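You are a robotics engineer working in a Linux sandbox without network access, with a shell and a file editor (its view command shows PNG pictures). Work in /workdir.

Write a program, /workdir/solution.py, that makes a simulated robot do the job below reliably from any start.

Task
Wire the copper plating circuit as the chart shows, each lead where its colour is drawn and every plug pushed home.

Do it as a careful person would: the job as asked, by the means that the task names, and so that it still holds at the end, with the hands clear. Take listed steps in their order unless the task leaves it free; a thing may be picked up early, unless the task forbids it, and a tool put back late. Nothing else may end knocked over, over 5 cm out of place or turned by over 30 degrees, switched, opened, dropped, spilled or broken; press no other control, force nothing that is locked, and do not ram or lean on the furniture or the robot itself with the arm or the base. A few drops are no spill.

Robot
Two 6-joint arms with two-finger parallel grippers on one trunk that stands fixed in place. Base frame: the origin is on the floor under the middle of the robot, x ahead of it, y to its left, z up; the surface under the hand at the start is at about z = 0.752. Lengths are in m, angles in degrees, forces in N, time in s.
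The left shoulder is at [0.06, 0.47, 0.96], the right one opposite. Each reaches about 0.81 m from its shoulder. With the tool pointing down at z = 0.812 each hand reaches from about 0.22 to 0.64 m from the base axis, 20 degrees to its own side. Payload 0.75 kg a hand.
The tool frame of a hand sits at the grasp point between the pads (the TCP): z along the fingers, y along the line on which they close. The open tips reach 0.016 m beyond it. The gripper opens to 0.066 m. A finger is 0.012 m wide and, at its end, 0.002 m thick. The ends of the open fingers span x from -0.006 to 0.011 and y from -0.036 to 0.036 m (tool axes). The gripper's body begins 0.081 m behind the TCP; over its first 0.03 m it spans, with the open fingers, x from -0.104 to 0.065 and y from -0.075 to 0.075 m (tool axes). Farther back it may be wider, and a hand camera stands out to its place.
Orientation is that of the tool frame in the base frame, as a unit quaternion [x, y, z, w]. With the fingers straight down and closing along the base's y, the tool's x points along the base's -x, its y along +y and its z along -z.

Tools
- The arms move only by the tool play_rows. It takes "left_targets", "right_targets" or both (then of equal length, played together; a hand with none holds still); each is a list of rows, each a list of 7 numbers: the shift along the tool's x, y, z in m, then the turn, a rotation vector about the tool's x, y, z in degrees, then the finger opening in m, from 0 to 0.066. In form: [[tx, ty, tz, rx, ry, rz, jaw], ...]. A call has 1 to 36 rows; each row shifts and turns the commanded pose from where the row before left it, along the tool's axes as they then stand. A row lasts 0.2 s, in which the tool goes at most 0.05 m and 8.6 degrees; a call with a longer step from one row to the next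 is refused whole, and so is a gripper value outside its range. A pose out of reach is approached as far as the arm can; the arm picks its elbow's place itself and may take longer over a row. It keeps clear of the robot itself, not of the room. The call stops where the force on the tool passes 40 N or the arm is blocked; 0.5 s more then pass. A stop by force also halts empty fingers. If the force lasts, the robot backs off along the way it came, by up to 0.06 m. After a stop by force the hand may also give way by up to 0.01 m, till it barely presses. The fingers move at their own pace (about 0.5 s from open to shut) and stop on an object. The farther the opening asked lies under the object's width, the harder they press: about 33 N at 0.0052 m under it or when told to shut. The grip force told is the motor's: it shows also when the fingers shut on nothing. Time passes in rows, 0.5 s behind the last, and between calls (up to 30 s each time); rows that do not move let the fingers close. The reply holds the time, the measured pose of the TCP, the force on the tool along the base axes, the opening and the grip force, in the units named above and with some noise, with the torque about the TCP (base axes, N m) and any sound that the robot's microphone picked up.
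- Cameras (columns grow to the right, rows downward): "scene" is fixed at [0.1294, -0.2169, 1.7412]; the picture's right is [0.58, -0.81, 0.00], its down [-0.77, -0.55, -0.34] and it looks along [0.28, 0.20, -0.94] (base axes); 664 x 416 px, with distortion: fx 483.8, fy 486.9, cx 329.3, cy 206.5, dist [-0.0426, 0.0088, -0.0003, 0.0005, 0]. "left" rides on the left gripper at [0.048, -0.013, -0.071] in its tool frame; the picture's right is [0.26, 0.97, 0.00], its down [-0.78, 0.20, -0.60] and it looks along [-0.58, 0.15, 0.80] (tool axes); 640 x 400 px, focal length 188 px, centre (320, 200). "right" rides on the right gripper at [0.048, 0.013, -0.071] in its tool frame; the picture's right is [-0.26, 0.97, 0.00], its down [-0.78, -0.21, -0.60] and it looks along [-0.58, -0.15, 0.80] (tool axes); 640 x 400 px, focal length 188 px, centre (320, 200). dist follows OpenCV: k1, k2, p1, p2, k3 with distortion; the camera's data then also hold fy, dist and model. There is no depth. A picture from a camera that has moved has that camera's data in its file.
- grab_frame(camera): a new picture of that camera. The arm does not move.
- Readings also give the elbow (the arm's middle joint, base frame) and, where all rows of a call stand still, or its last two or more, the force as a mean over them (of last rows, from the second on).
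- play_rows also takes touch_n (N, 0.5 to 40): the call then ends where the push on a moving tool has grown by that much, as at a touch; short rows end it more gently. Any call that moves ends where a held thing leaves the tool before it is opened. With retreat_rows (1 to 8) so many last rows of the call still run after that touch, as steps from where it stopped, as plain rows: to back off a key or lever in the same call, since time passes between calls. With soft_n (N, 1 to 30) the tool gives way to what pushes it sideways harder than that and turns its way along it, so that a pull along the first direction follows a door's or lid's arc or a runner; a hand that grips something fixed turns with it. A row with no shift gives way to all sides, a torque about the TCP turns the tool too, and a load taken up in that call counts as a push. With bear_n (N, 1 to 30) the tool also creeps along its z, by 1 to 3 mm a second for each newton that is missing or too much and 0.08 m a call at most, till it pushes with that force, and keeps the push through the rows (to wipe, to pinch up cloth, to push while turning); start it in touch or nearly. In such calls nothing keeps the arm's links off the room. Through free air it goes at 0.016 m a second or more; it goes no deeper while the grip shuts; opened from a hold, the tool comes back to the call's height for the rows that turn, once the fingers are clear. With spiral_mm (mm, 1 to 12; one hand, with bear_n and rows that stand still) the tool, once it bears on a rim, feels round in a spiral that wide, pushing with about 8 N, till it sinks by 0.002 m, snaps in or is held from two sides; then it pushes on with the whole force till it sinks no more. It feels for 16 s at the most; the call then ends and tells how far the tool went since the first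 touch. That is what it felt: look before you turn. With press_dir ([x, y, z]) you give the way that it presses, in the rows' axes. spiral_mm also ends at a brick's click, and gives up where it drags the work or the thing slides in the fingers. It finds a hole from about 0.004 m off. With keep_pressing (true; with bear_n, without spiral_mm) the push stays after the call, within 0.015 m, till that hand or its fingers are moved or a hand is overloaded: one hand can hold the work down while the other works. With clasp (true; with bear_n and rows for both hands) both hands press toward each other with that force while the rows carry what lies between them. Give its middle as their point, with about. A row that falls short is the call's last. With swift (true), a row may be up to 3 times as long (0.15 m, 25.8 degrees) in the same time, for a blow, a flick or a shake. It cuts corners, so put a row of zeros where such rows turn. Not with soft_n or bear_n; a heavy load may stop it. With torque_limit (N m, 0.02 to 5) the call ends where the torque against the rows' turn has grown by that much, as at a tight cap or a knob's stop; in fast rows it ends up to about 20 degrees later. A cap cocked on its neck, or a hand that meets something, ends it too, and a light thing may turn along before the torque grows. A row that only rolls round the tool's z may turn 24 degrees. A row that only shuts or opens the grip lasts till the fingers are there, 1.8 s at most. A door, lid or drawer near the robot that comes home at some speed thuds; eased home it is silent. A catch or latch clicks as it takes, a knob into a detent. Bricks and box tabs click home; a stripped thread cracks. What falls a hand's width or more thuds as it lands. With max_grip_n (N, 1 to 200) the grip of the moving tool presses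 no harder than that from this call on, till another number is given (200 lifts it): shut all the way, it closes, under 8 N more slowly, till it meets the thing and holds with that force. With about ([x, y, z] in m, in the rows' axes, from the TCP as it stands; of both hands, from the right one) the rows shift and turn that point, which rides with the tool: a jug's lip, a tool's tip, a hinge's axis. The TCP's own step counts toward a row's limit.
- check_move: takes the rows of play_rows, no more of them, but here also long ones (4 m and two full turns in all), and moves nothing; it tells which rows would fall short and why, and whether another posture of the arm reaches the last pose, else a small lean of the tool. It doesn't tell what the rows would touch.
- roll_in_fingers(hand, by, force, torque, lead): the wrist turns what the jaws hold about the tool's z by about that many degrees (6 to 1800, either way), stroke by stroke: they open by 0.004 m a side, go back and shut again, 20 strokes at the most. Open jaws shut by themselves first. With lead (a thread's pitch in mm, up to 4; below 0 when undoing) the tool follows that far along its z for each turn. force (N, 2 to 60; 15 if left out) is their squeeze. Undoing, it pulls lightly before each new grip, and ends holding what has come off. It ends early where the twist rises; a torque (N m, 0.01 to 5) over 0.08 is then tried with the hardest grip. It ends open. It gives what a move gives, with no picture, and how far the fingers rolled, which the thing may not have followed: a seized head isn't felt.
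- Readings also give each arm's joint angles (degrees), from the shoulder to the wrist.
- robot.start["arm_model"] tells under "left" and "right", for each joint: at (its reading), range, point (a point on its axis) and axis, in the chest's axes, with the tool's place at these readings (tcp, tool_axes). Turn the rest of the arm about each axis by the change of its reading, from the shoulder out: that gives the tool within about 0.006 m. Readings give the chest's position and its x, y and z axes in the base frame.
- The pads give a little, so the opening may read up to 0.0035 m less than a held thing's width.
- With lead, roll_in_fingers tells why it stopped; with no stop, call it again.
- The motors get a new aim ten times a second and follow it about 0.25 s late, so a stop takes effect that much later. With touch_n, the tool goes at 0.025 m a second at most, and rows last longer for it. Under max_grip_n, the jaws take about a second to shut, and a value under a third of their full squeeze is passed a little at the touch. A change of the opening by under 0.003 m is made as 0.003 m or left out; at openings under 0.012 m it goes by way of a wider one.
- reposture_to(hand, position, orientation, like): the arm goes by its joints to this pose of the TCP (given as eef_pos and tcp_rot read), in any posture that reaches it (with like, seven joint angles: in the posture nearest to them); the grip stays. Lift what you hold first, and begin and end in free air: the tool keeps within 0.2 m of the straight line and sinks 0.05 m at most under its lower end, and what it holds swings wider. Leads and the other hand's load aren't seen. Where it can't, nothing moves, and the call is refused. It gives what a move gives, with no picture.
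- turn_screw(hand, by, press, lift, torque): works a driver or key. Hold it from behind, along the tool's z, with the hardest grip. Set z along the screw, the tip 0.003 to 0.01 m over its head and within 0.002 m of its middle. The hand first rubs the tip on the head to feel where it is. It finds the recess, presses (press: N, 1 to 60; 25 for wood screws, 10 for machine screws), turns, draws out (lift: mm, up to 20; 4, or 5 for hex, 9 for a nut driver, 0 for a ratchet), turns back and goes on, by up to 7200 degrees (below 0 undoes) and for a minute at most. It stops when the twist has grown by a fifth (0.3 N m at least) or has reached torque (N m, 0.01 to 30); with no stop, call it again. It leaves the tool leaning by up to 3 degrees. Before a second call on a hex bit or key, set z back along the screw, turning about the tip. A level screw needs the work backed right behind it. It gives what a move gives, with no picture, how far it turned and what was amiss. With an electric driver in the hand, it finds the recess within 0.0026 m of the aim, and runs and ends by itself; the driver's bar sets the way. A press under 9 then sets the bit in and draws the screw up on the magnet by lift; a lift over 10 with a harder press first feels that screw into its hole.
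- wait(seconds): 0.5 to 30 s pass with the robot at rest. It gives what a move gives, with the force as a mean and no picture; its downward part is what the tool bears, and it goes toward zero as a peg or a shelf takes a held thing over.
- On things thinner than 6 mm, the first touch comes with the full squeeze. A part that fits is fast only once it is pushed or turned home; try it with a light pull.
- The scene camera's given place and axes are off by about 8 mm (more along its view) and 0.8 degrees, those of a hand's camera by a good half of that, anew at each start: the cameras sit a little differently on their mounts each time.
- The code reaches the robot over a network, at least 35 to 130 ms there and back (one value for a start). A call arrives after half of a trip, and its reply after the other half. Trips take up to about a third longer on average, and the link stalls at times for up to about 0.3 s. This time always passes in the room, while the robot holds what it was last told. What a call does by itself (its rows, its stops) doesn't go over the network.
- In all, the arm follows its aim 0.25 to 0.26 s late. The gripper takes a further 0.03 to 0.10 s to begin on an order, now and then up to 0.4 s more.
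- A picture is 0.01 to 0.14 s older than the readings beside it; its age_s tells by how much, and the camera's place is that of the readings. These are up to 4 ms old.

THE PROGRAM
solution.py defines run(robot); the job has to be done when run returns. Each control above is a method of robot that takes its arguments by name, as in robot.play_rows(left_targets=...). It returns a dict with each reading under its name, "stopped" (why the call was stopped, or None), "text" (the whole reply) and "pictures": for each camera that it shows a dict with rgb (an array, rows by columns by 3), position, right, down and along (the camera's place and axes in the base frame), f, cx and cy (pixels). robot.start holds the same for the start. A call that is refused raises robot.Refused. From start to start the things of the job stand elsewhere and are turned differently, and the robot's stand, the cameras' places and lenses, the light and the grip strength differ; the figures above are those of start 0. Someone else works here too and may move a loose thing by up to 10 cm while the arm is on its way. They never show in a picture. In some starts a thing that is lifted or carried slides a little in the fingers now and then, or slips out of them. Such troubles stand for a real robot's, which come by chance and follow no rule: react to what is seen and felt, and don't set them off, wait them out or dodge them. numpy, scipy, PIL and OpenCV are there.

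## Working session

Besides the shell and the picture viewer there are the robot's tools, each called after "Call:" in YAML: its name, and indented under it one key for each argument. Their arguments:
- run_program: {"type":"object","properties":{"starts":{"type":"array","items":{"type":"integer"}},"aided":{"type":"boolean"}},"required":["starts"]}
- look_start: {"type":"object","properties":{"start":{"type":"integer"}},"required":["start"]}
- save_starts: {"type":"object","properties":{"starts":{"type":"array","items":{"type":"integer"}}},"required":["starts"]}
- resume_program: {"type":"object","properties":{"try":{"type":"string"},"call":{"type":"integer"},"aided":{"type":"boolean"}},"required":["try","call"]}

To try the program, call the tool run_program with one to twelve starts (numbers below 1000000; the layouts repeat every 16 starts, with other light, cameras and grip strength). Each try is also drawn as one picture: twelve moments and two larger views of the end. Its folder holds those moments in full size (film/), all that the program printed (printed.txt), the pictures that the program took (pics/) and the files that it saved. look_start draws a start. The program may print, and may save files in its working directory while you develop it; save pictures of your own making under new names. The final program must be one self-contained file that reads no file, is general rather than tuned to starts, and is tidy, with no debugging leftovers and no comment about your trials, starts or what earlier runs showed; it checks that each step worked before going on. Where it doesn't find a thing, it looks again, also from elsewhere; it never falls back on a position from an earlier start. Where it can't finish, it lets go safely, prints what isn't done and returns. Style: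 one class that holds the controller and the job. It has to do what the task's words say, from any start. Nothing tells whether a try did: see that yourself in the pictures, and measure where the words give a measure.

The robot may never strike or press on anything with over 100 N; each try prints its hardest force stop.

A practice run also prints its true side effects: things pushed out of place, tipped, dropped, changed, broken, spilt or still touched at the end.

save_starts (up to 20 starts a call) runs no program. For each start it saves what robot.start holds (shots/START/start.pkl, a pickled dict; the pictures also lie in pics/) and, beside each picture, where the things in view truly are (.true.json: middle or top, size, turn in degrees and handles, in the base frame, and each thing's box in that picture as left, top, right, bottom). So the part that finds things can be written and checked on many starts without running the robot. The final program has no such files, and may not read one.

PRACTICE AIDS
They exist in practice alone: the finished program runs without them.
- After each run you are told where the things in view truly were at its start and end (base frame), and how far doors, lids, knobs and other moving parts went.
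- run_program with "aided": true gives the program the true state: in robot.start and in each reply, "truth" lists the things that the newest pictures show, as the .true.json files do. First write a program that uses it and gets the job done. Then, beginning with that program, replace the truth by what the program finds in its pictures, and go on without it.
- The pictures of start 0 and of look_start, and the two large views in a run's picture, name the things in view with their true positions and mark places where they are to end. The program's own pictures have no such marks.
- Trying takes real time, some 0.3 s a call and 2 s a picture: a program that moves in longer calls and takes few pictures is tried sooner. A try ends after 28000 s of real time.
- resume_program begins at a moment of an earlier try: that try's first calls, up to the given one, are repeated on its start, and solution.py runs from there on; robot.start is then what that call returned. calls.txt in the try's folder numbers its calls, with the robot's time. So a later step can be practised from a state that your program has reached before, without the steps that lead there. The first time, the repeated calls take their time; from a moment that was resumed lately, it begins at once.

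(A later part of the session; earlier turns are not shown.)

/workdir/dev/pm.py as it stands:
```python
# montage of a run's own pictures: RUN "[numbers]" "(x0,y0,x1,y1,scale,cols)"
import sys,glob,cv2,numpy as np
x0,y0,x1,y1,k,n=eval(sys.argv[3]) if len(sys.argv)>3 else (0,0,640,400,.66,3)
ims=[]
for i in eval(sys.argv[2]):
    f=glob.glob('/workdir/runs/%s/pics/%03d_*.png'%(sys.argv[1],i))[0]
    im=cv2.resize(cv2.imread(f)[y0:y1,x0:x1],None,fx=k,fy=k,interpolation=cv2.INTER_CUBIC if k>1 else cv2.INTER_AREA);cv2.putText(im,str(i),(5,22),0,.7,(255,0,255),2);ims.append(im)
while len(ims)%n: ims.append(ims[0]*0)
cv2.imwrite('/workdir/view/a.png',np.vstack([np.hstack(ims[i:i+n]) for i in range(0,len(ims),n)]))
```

```bash
cd /workdir; sed -n 1,30p solution.py; sed -n 1193,1491p solution.py
```

```text
"""Wires the copper plating circuit with the robot's two arms.

The job is planned in the board's frame: its origin lies on the table under the middle of the board, x points away from
the robot, y to the left and z up. Lengths are in metres, joint angles in degrees.
"""
from types import SimpleNamespace

import cv2
import numpy as np
from numpy.linalg import inv, norm
from scipy.ndimage import median_filter
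from scipy.spatial.transform import Rotation

MM = 0.001
UP = np.array([0.0, 0.0, 1.0])

# The board and what is mounted on it: x from, x to, y from, y to, z from, z to.
BLOCKS = {name: np.reshape(span, (3, 2)).T * MM for name, span in dict(
    board=(-149.8, 149.8, -165.3, 165.3, 4.0, 13.6),
    supply=(24.9, 134.9, 15.9, 144.7, 13.6, 84.0),
    ammeter=(25.3, 134.6, -140.0, -25.4, 13.6, 58.0),
    lid=(-114.9, -39.2, 22.0, 138.3, 55.5, 76.9),
    tank=(-111.9, -42.2, 25.0, 135.3, 13.6, 55.5),
    load=(-114.4, -39.7, -140.6, -25.2, 13.6, 49.0),
    dial=(79.4, 118.4, -127.8, -38.2, 58.0, 58.2)).items()}
# Their colours, top and sides.
PAINT = dict(table=((150, 153, 160),) * 2, board=((170, 128, 88), (110, 78, 50)), supply=((55, 88, 108), (36, 60, 74)),
             ammeter=((52, 52, 58), (28, 27, 29)), lid=((230, 233, 235), (160, 160, 160)), tank=((85, 100, 88),) * 2,
             load=((45, 112, 78), (26, 70, 46)), dial=((232, 235, 235),) * 2)
COLOURS = dict(red=(205, 55, 55), yellow=(225, 200, 60), blue=(60, 100, 210), black=(42, 42, 46))
        return arm

    # ---- plugging in

    def tip(self, arm):
        return apply(self.tool(arm) @ arm.held.frame, [PIN, 0, 0])

    @staticmethod
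    def over(arm, tip, yaw):
        """The tool pose that holds the plug upright with its tip at a point."""
        return upright_frame(tip + PIN * UP, yaw) @ inv(arm.held.frame)

    def guide_tip(self, arm, goal):
        """Makes a small move of the tip, mostly from the wrist, where friction spoils it least."""
        q, point = self.joints(arm), apply(arm.held.frame, [PIN, 0, 0])
        here, *others = (self.tool_at(arm, q + step) for step in np.r_[np.zeros((1, 6)), np.eye(6) * 0.01])
        slopes = 100 * np.array([np.r_[apply(tool - here, point), 0.05 * untwist(tool @ inv(here))[3:]]
                                 for tool in others]).T
        change = np.linalg.pinv(np.r_[slopes, np.diag(RELUCTANCE)])[:, :3] @ (goal - self.tip(arm))
        self.move(arm, self.tool_at(arm, q + change), speed=0.01)

    def bear_down(self, arm, line, stride, sunk, tilt=(0, 0, 0), way=1):
        """One step of a push (way 1) or pull (way -1) along the vertical through a tool pose; gives how far it went.

        The command follows the hand by what it went in the step before and spends the rest of the stride on force.
        With a tilt, a rotation vector, the plug is also rocked about its pin.
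        """
        q, tool, point = self.joints(arm), self.tool(arm), apply(arm.held.frame, [PIN, 0, 0])
        level = shifted(line, (tool[2, 3] - line[2, 3]) * UP)
        pivot = pose(np.eye(3), apply(level, point) + 5 * MM * UP)
        level = pivot @ twist(np.r_[0, 0, 0, tilt]) @ inv(pivot) @ level
        aligned = self.joints_for(arm, level)
        sink = (self.joints_for(arm, shifted(level, -MM * UP)) - aligned) / MM
        lever = np.array([apply(forward(arm.hand, q + step) - forward(arm.hand, q), point)[2]
                          for step in np.eye(6) * 0.01]) * 100
        bend = -COMPLIANCE * lever / (COMPLIANCE @ lever ** 2)
        self.play_joints(arm, [inverse(arm.hand, arm.command) + way * (sink * sunk + bend * (stride - sunk))
                               + (0.8 if np.any(tilt) else 0.5) * (aligned - q)])
        return np.clip(way * (tool[2, 3] - self.tool(arm)[2, 3]), 0, 5 * MM)

    def load(self, arm):
        return self.reading[arm.hand + '_ft_force'][2]

    def press(self, arm, line, floor, force):
        """Pushes the plug straight down till its tip is at the floor or it rests with that force."""
        sunk = 0
        for _ in range(15):
            sunk = self.bear_down(arm, line, 3.5 * MM, sunk)
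            if self.tip(arm)[2] < floor or (self.load(arm) > force and sunk < 0.5 * MM):
                return

    def rock(self, arm, name, way, level):
        """Works the plug down (way 1) or up its socket to a level or till it snaps in, rocking it where it binds."""
        line, sunk, rocks = self.tool(arm), 0, 0
        while rocks < 18 and way * (self.tip(arm)[2] - level) > 0 and name not in self.home:
            force, binding = (min(15 + rocks, 25), 11) if way > 0 else (11, 5)
            tilt = sway(line, rocks, min(1.4 + 0.12 * rocks, 3) if way > 0 else 2.5)
            stride = np.clip(force - way * self.load(arm), -2, 4) * 1.5 * MM
            sunk = self.bear_down(arm, line, stride + sunk / 2, sunk, tilt, way)
            rocks += rocks > 0 or way * self.load(arm) > binding

    def sight_hole(self, arm, socket):
        """The place for the tip at which the last look at the held plug puts the hole."""
        view = arm.held.scene
        eye, tip = view.camera[:3, 3], apply(view.camera @ inv(arm.mount) @ arm.held.frame, [PIN, 0, 0])
        hole = eye + unit(find_rings(view, socket) - eye) * (norm(socket - eye) - FAR_SIGHT[arm.held.lead.colour])
        return np.r_[(self.tip(arm) + hole - tip)[:2], socket[2]]

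    def slide_in(self, arm, name, aim, yaw):
        """Brings the tip in low from one side, another after each failed push, so that the body holds cords off."""
        for heading in np.roll([90, 180, 270, 0], 1 - self.pushes[name]):
            way = turn('z', yaw + heading) @ [MM, 0, 0]
            path = [self.over(arm, aim + aside * way + height * MM * UP, yaw)
                    for aside, height in ((0, 45), (22, 45), (22, 14), (22, 7), (18, 4), (3, 3))]
            if all(self.comfort(arm, tool, HELD_WIDTH, but=name) >= 0 for tool in path):
                for tool in path:
                    self.move(arm, tool, speed=0.05)
                return True
        return False

    def peck(self, arm, name, aim, yaw):
        """Sets the tip down at a place, presses lightly and rocks it; tells whether it sank into a hole."""
        low = self.pushes[name] and self.slide_in(arm, name, aim, yaw)
        if not low:
            self.move(arm, *(self.over(arm, aim + height * MM * UP, yaw) for height in (10, 7)), speed=0.03)
        for height in (2 if low else 3.5, 0.3):
            self.guide_tip(arm, aim + height * MM * UP)
        floor = aim[2] - 4.5 * MM
        self.press(arm, self.tool(arm), floor, 7.5)
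        line, sunk = self.tool(arm), 0
        for rocks in range(1, 9):
            if self.tip(arm)[2] > floor and (rocks < 5 or sunk > 0.4 * MM):
                stride = np.clip(10 - self.load(arm), -2, 3) * MM
                sunk = self.bear_down(arm, line, stride + sunk, sunk, sway(line, rocks, 1.4))
        return self.tip(arm)[2] <= floor

    def find_hole(self, arm, name, yaw):
        """Sets the tip down, each time where the hole is most likely to be; tells whether it sank in."""
        along = unit((self.tip(arm) - (self.tool(arm) @ arm.mount)[:3, 3]) * [1, 1, 0])
        sightings, misses = [], []
        for _ in range(5):
            sightings.append(self.sight_hole(arm, SOCKETS[name]))
            if misses:
                self.move(arm, shifted(self.tool(arm), 14 * MM * UP), speed=0.05, rest=1)
            if self.peck(arm, name, likeliest_spot(np.median(sightings[-3:], 0), along, misses), yaw):
                return True
            arm.held.views = []
            if self.measure_grip(arm):
                sightings, misses = [], []
            misses.append(self.tip(arm))
        return False

    def come_down(self, arm, name, beyond):
        """Brings the held plug close over a socket, coming down that far beyond it; gives the hand's heading."""
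        arm.held.views, yaw = [], None
        for ahead, height in ((beyond, 45 * MM), (beyond, 24 * MM), (0, 12 * MM)):
            before, yaw = yaw, self.plan_socket(arm, arm.held.frame, name, yaw)
            if yaw is None:
                raise RuntimeError(f'the grip on the plug does not suit {name}')
            above = self.over(arm, SOCKETS[name] + height * UP, yaw)
            tool = shifted(above, turn('z', yaw) @ [ahead, 0, 0])
            tool = tool if self.comfort(arm, tool, HELD_WIDTH) >= 0 else above
            self.travel(arm, tool, TRAVEL_HEIGHT if before is None else 0)
            self.measure_grip(arm)
        return yaw

    def stand_in(self, arm, name):
        """Carries the held plug to a socket and gets its pin into the hole, keeping cords from under it."""
        for _ in range(3):
            yaw = self.come_down(arm, name, 0)
            for beyond in (0.03, -0.035, 0):
                if arm.held.snagged:
                    self.move(arm, shifted(self.tool(arm), 0.09 * UP))
                    yaw = self.come_down(arm, name, beyond)
            if self.find_hole(arm, name, yaw):
                arm.held.socket = name
                self.standing.add(name)
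                return
            self.move(arm, shifted(self.tool(arm), 0.045 * UP), speed=0.06)
        raise RuntimeError(f'the pin did not find the hole of {name}')

    def let_go(self, arm):
        """Leaves the plug where it is and draws the hand back."""
        self.relax(arm)
        self.set_jaw(arm, RELEASE_JAW)
        arm.held, tool = None, self.tool(arm)
        self.move(arm, shifted(tool, -0.035 * tool[:3, 2] + 0.01 * UP), speed=0.08, rest=1)

    def push_in(self, arm, name, fully=True):
        """Pushes the plug down its socket, lets go and looks whether it is home.

        A plug that stays proud after it has snapped in, or after several pushes, is stuck on something such as a cord.
        """
        colour, depth = arm.held.lead.colour, 2 * PIN if fully and is_firm(arm.held.frame) else 7 * MM
        self.rock(arm, name, 1, SOCKETS[name][2] - depth)
        self.let_go(arm)
        plug = fit_standing(self.look(arm), colour, SOCKETS[name])
        self.pushes[name] += depth > PIN
        if plug.sure and not plug.proud:
            self.home.add(name)
        elif plug.sure and (name in self.home or self.pushes[name] > 1):
            self.home.discard(name)
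            self.stuck.add(name)

    # ---- the job

    def unfinished(self, lead):
        """A lead's sockets in which no plug is home, but for those where pushing has proved useless."""
        return [name for name in lead.sockets
                if name not in self.standing or (name not in self.home and self.pushes[name] < MOST_PUSHES)]

    def fetch(self, lead, empty):
        """Gets hold of a plug for an empty socket. A plug that cannot be got is fished out by the lead's other end."""
        placed = [name for name in lead.sockets if name in self.standing]
        arm = None if placed and lead.troubles >= 3 else self.find_plug(lead, empty)
        if arm:
            lead.misses.append(lead.seen.place)
            self.pick_up(arm, lead)
            lead.misses.pop()
        elif placed:
            lead.troubles, lead.astray = 0, True
            arm = self.unplug(lead, placed + empty)
        else:
            lead.misses = []
            raise RuntimeError('no plug was found within reach')
        return arm

    def next_step(self, lead):
        """Gets one of a lead's plugs a step nearer to home.

        The first plug goes to the socket that is farther from its arm. Where that is too far, it stops over in the
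        nearer one, and the other arm takes it on from there.
        """
        empty = [name for name in lead.sockets if name not in self.standing]
        loose = [name for name in self.unfinished(lead) if name in self.standing]
        if lead.stopover in loose and empty and lead.troubles < 2:
            arm, name = self.unplug(lead, loose + empty), empty[0]
            lead.stopover = None
        elif loose and loose[0] in self.stuck:
            self.stuck.remove(loose[0])
            arm, name = self.unplug(lead, loose[:1]), loose[0]
            self.move(arm, shifted(self.tool(arm), 0.07 * UP))
        elif loose:
            return self.push_in(self.regrip(lead, loose[:1], (40, 47, 54)), loose[0])
        else:
            arm = self.fetch(lead, empty)
            empty = sorted(set(lead.sockets) - self.standing, key=lambda name: -self.distance(arm, name))
            name = self.suit_grip(arm, [name for name in empty if self.reaches(arm, name)])
            others = [other.colour for other in self.leads if other is not lead and self.unfinished(other)]
            if len(empty) == 2 and (lead.astray or touching(arm.survey, lead.colour, others) > 45):
                self.hang_out(arm)
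            lead.stopover = name if name != empty[0] else None
        self.stand_in(arm, name)
        self.push_in(arm, name, fully=name != lead.stopover)

    def put_back(self, arm):
        if arm.held and not self.holds(arm):
            arm.held.lead.astray = True
        elif arm.held and not arm.held.socket:
            self.move(arm, shifted(self.tool(arm), 0.03 * UP), speed=0.05)
            self.lower(arm, shifted(self.plan_rest(arm, arm.held.lead.seen.place), 2 * MM * UP))

    def draw_back(self, arm):
        if arm.jaw < RELEASE_JAW:
            self.let_go(arm)
        if self.tool(arm)[2, 3] < 0.12:
            self.move(arm, shifted(self.tool(arm), 0.04 * UP), speed=0.08, rest=1)
            self.start_afresh(arm)

    def attempt(self, step, subject, name):
        """Takes a step; tells whether it worked, and prints why if it did not."""
        try:
            step(subject)
            return True
        except self.failures as trouble:
            print(f'{name}: {trouble}')
            return False

    def wire_lead(self, lead):
        """Works on a lead till it is done or troublesome. After a trouble, a carried plug goes back onto the table."""
        failures = 0
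        for _ in range(12):
            if not self.unfinished(lead) or failures > 4:
                return
            if self.attempt(self.next_step, lead, f'{lead.colour} lead'):
                lead.troubles = 0
            else:
                lead.troubles, failures = lead.troubles + 1, failures + 1
                for arm in self.arms:
                    for step in (self.put_back, self.draw_back):
                        self.attempt(step, arm, f'{arm.hand} arm')

    def get_bearings(self, arm):
        picture = self.robot.start['pictures'][arm.hand]
        for x, y in ((-0.1, 0.05), (-0.1, -0.1), (-0.02, 0.15), (-0.15, 0.1), (-0.02, -0.05)):
            if self.find_board(arm, picture):
                return
            self.take_turn(arm)
            self.travel(arm, pose(pointing(0, 0), [x, y * SIDE[arm.hand], 0.28]))
            picture = self.robot.grab_frame(camera=arm.hand)['pictures'][arm.hand]
        raise RuntimeError('the board was not found')

    def survey(self, arm):
        view = self.look_out(arm, *LOOKOUTS[0])
        for lead in self.leads:
            lead.seen = next(iter(find_plugs(view, lead.colour)), lead.seen)

    def inspect(self, arm):
        """Looks over the board; a plug that does not seem to be home loses that mark."""
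        self.take_turn(arm)
        arm.jaw = WIDE
        self.travel(arm, pose(pointing(0, 30), [-0.15, 0.08 * SIDE[arm.hand], 0.18]), 0.25)
        view = self.look(arm)
        for lead in self.leads:
            for name in set(lead.sockets) & self.home:
                plug = fit_standing(view, lead.colour, SOCKETS[name])
                if view.anchored and plug.shown > 0.95 and (plug.quality < 0.2 or (plug.sure and plug.gap > 4.5 * MM)):
                    self.home.discard(name)

    def start(self):
        return all(self.attempt(step, arm, f'{arm.hand} arm') for step in (self.get_bearings, self.survey)
                   for arm in self.arms[::-1])

    def wire(self):
        for _ in range(4 if self.start() else 0):
            for lead in self.leads:
                self.wire_lead(lead)
            for arm in self.arms[::-1]:
                self.attempt(self.inspect, arm, f'{arm.hand} arm')
            if not any(map(self.unfinished, self.leads)):
                break
        for arm in self.arms:
            self.attempt(self.park, arm, f'{arm.hand} arm')
        missing = [name for name in SOCKETS if name not in self.home]
        print('Not done, no plug is home in: ' + ', '.join(missing) if missing else 'All eight plugs are home.')


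def run(robot):
    Wiring(robot).wire()
```

```bash
cd /workdir; python3 dev/pm.py 065_start226 "[247,272,283,285,293,309,313,332,343,357,360,362]" && cp view/a.png view/b.png; python3 dev/pm.py 065_start226 "[368,370,377,383,394,411,416,423,427,444,450,452]"
```

```text
(no output)
```

View /workdir/view/b.png

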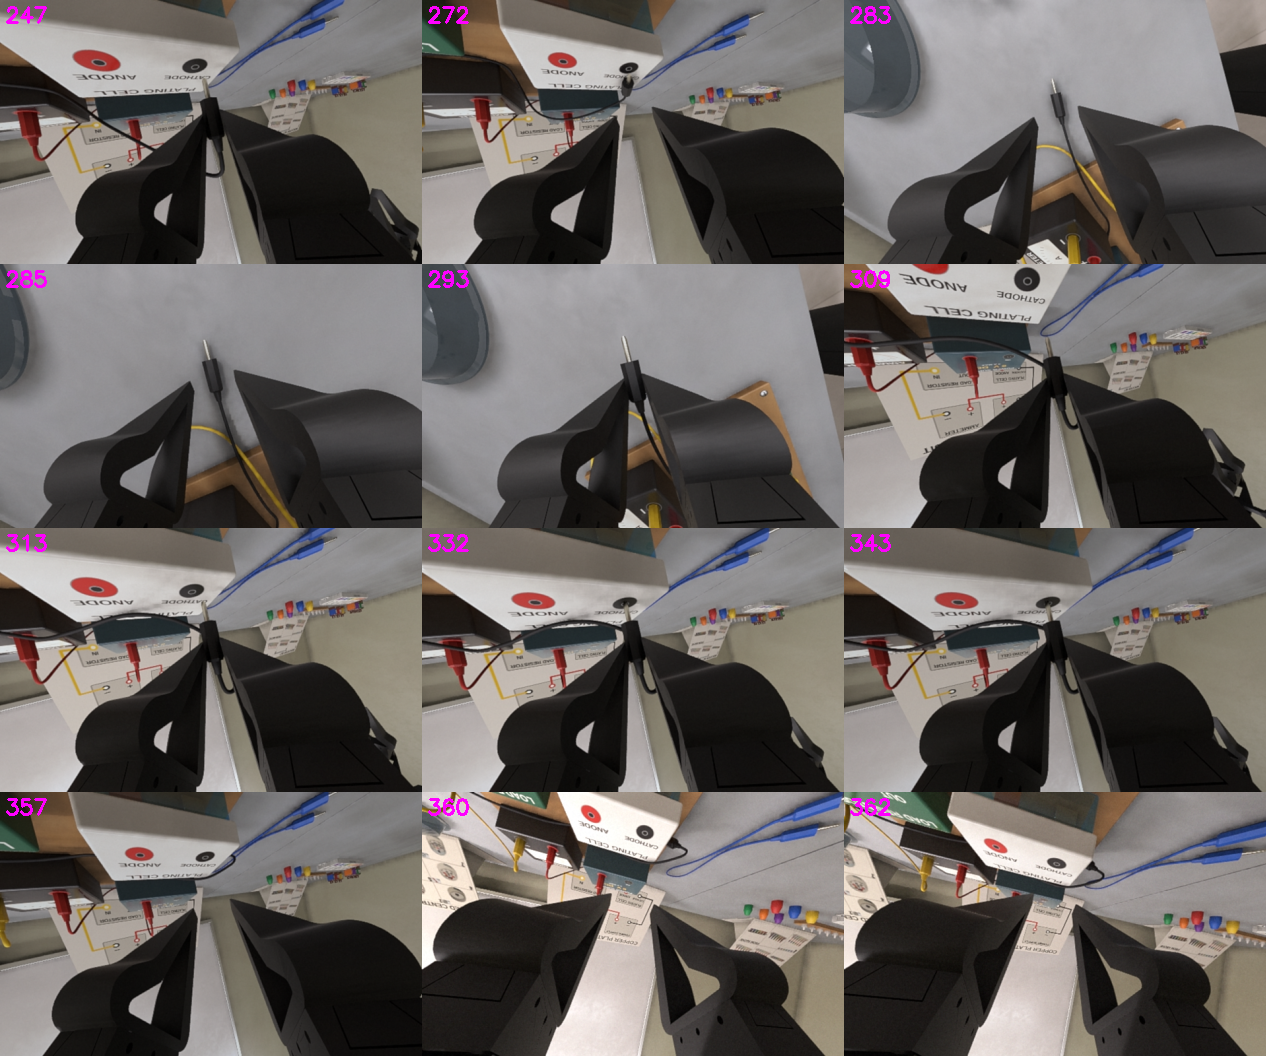

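View /workdir/view/a.png

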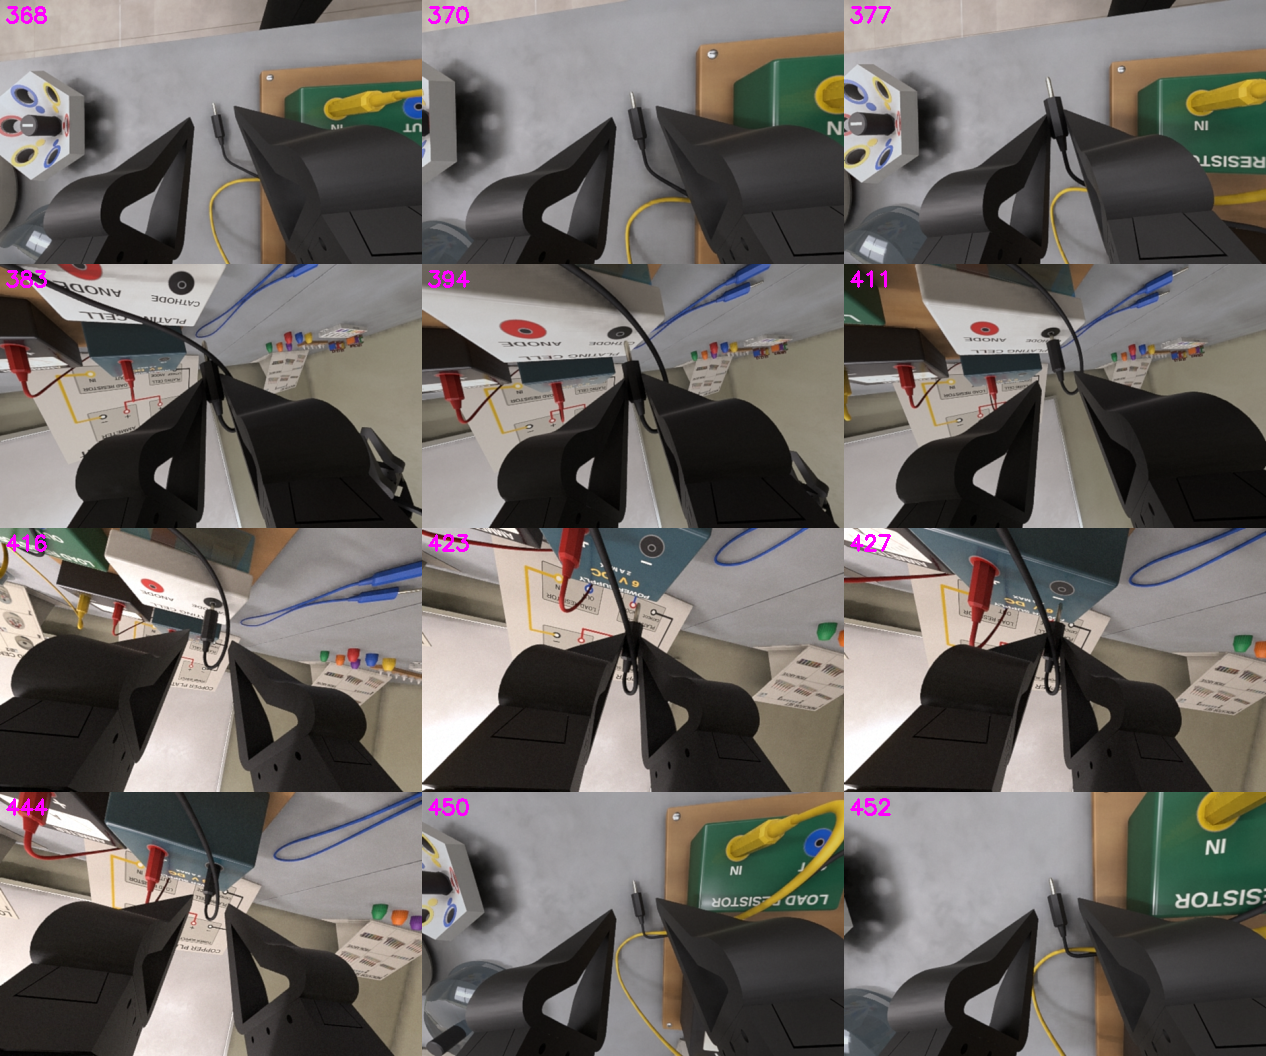

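```bash
cd /workdir; python3 dev/pm.py 065_start226 "[242,245,247,272,311,313,332,343,357,392,394,411]" "(230,40,390,240,2,4)"; sed -n 205,275p runs/065_start226/calls.txt | cut -c1-150
```

```text
205 264.9 s grab_frame
206 266.9 s play_rows
207 268.1 s play_rows
208 268.1 s grab_frame
209 275.0 s play_rows
210 275.0 s grab_frame
211 276.9 s play_rows
212 277.0 s grab_frame
213 278.9 s play_rows
214 279.0 s grab_frame
215 280.9 s play_rows
216 282.2 s play_rows
217 283.2 s play_rows
218 284.0 s play_rows
219 284.7 s play_rows
220 285.5 s play_rows
221 286.3 s play_rows
222 287.0 s play_rows
223 287.9 s play_rows
224 288.7 s play_rows
225 289.4 s play_rows
226 290.2 s play_rows
227 291.0 s play_rows
228 291.8 s play_rows
229 292.5 s play_rows
230 293.3 s play_rows
231 294.1 s play_rows
232 294.8 s play_rows
233 295.6 s play_rows
234 296.4 s play_rows
235 297.3 s play_rows
236 298.9 s play_rows
237 300.3 s play_rows
238 300.4 s grab_frame
239 306.3 s play_rows
240 311.5 s play_rows
241 311.6 s grab_frame
242 313.3 s play_rows
243 313.3 s grab_frame
244 319.3 s play_rows
245 321.9 s play_rows
246 321.9 s grab_frame
247 325.8 s play_rows
248 325.8 s grab_frame
249 327.8 s play_rows
250 327.8 s grab_frame
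251 329.3 s play_rows
252 330.3 s play_rows
253 331.2 s play_rows
254 331.3 s grab_frame
255 333.1 s play_rows
256 334.5 s play_rows
257 334.6 s grab_frame
258 338.7 s play_rows
259 340.3 s play_rows
260 341.2 s play_rows
261 342.8 s play_rows
262 344.8 s play_rows
263 344.8 s grab_frame
264 346.8 s play_rows
265 348.0 s play_rows
266 348.0 s grab_frame
267 354.3 s play_rows
268 358.3 s play_rows
269 363.1 s play_rows
270 367.9 s play_rows
271 367.9 s grab_frame
272 370.2 s play_rows
273 370.3 s grab_frame
274 372.3 s play_rows
275 372.5 s grab_frame
```

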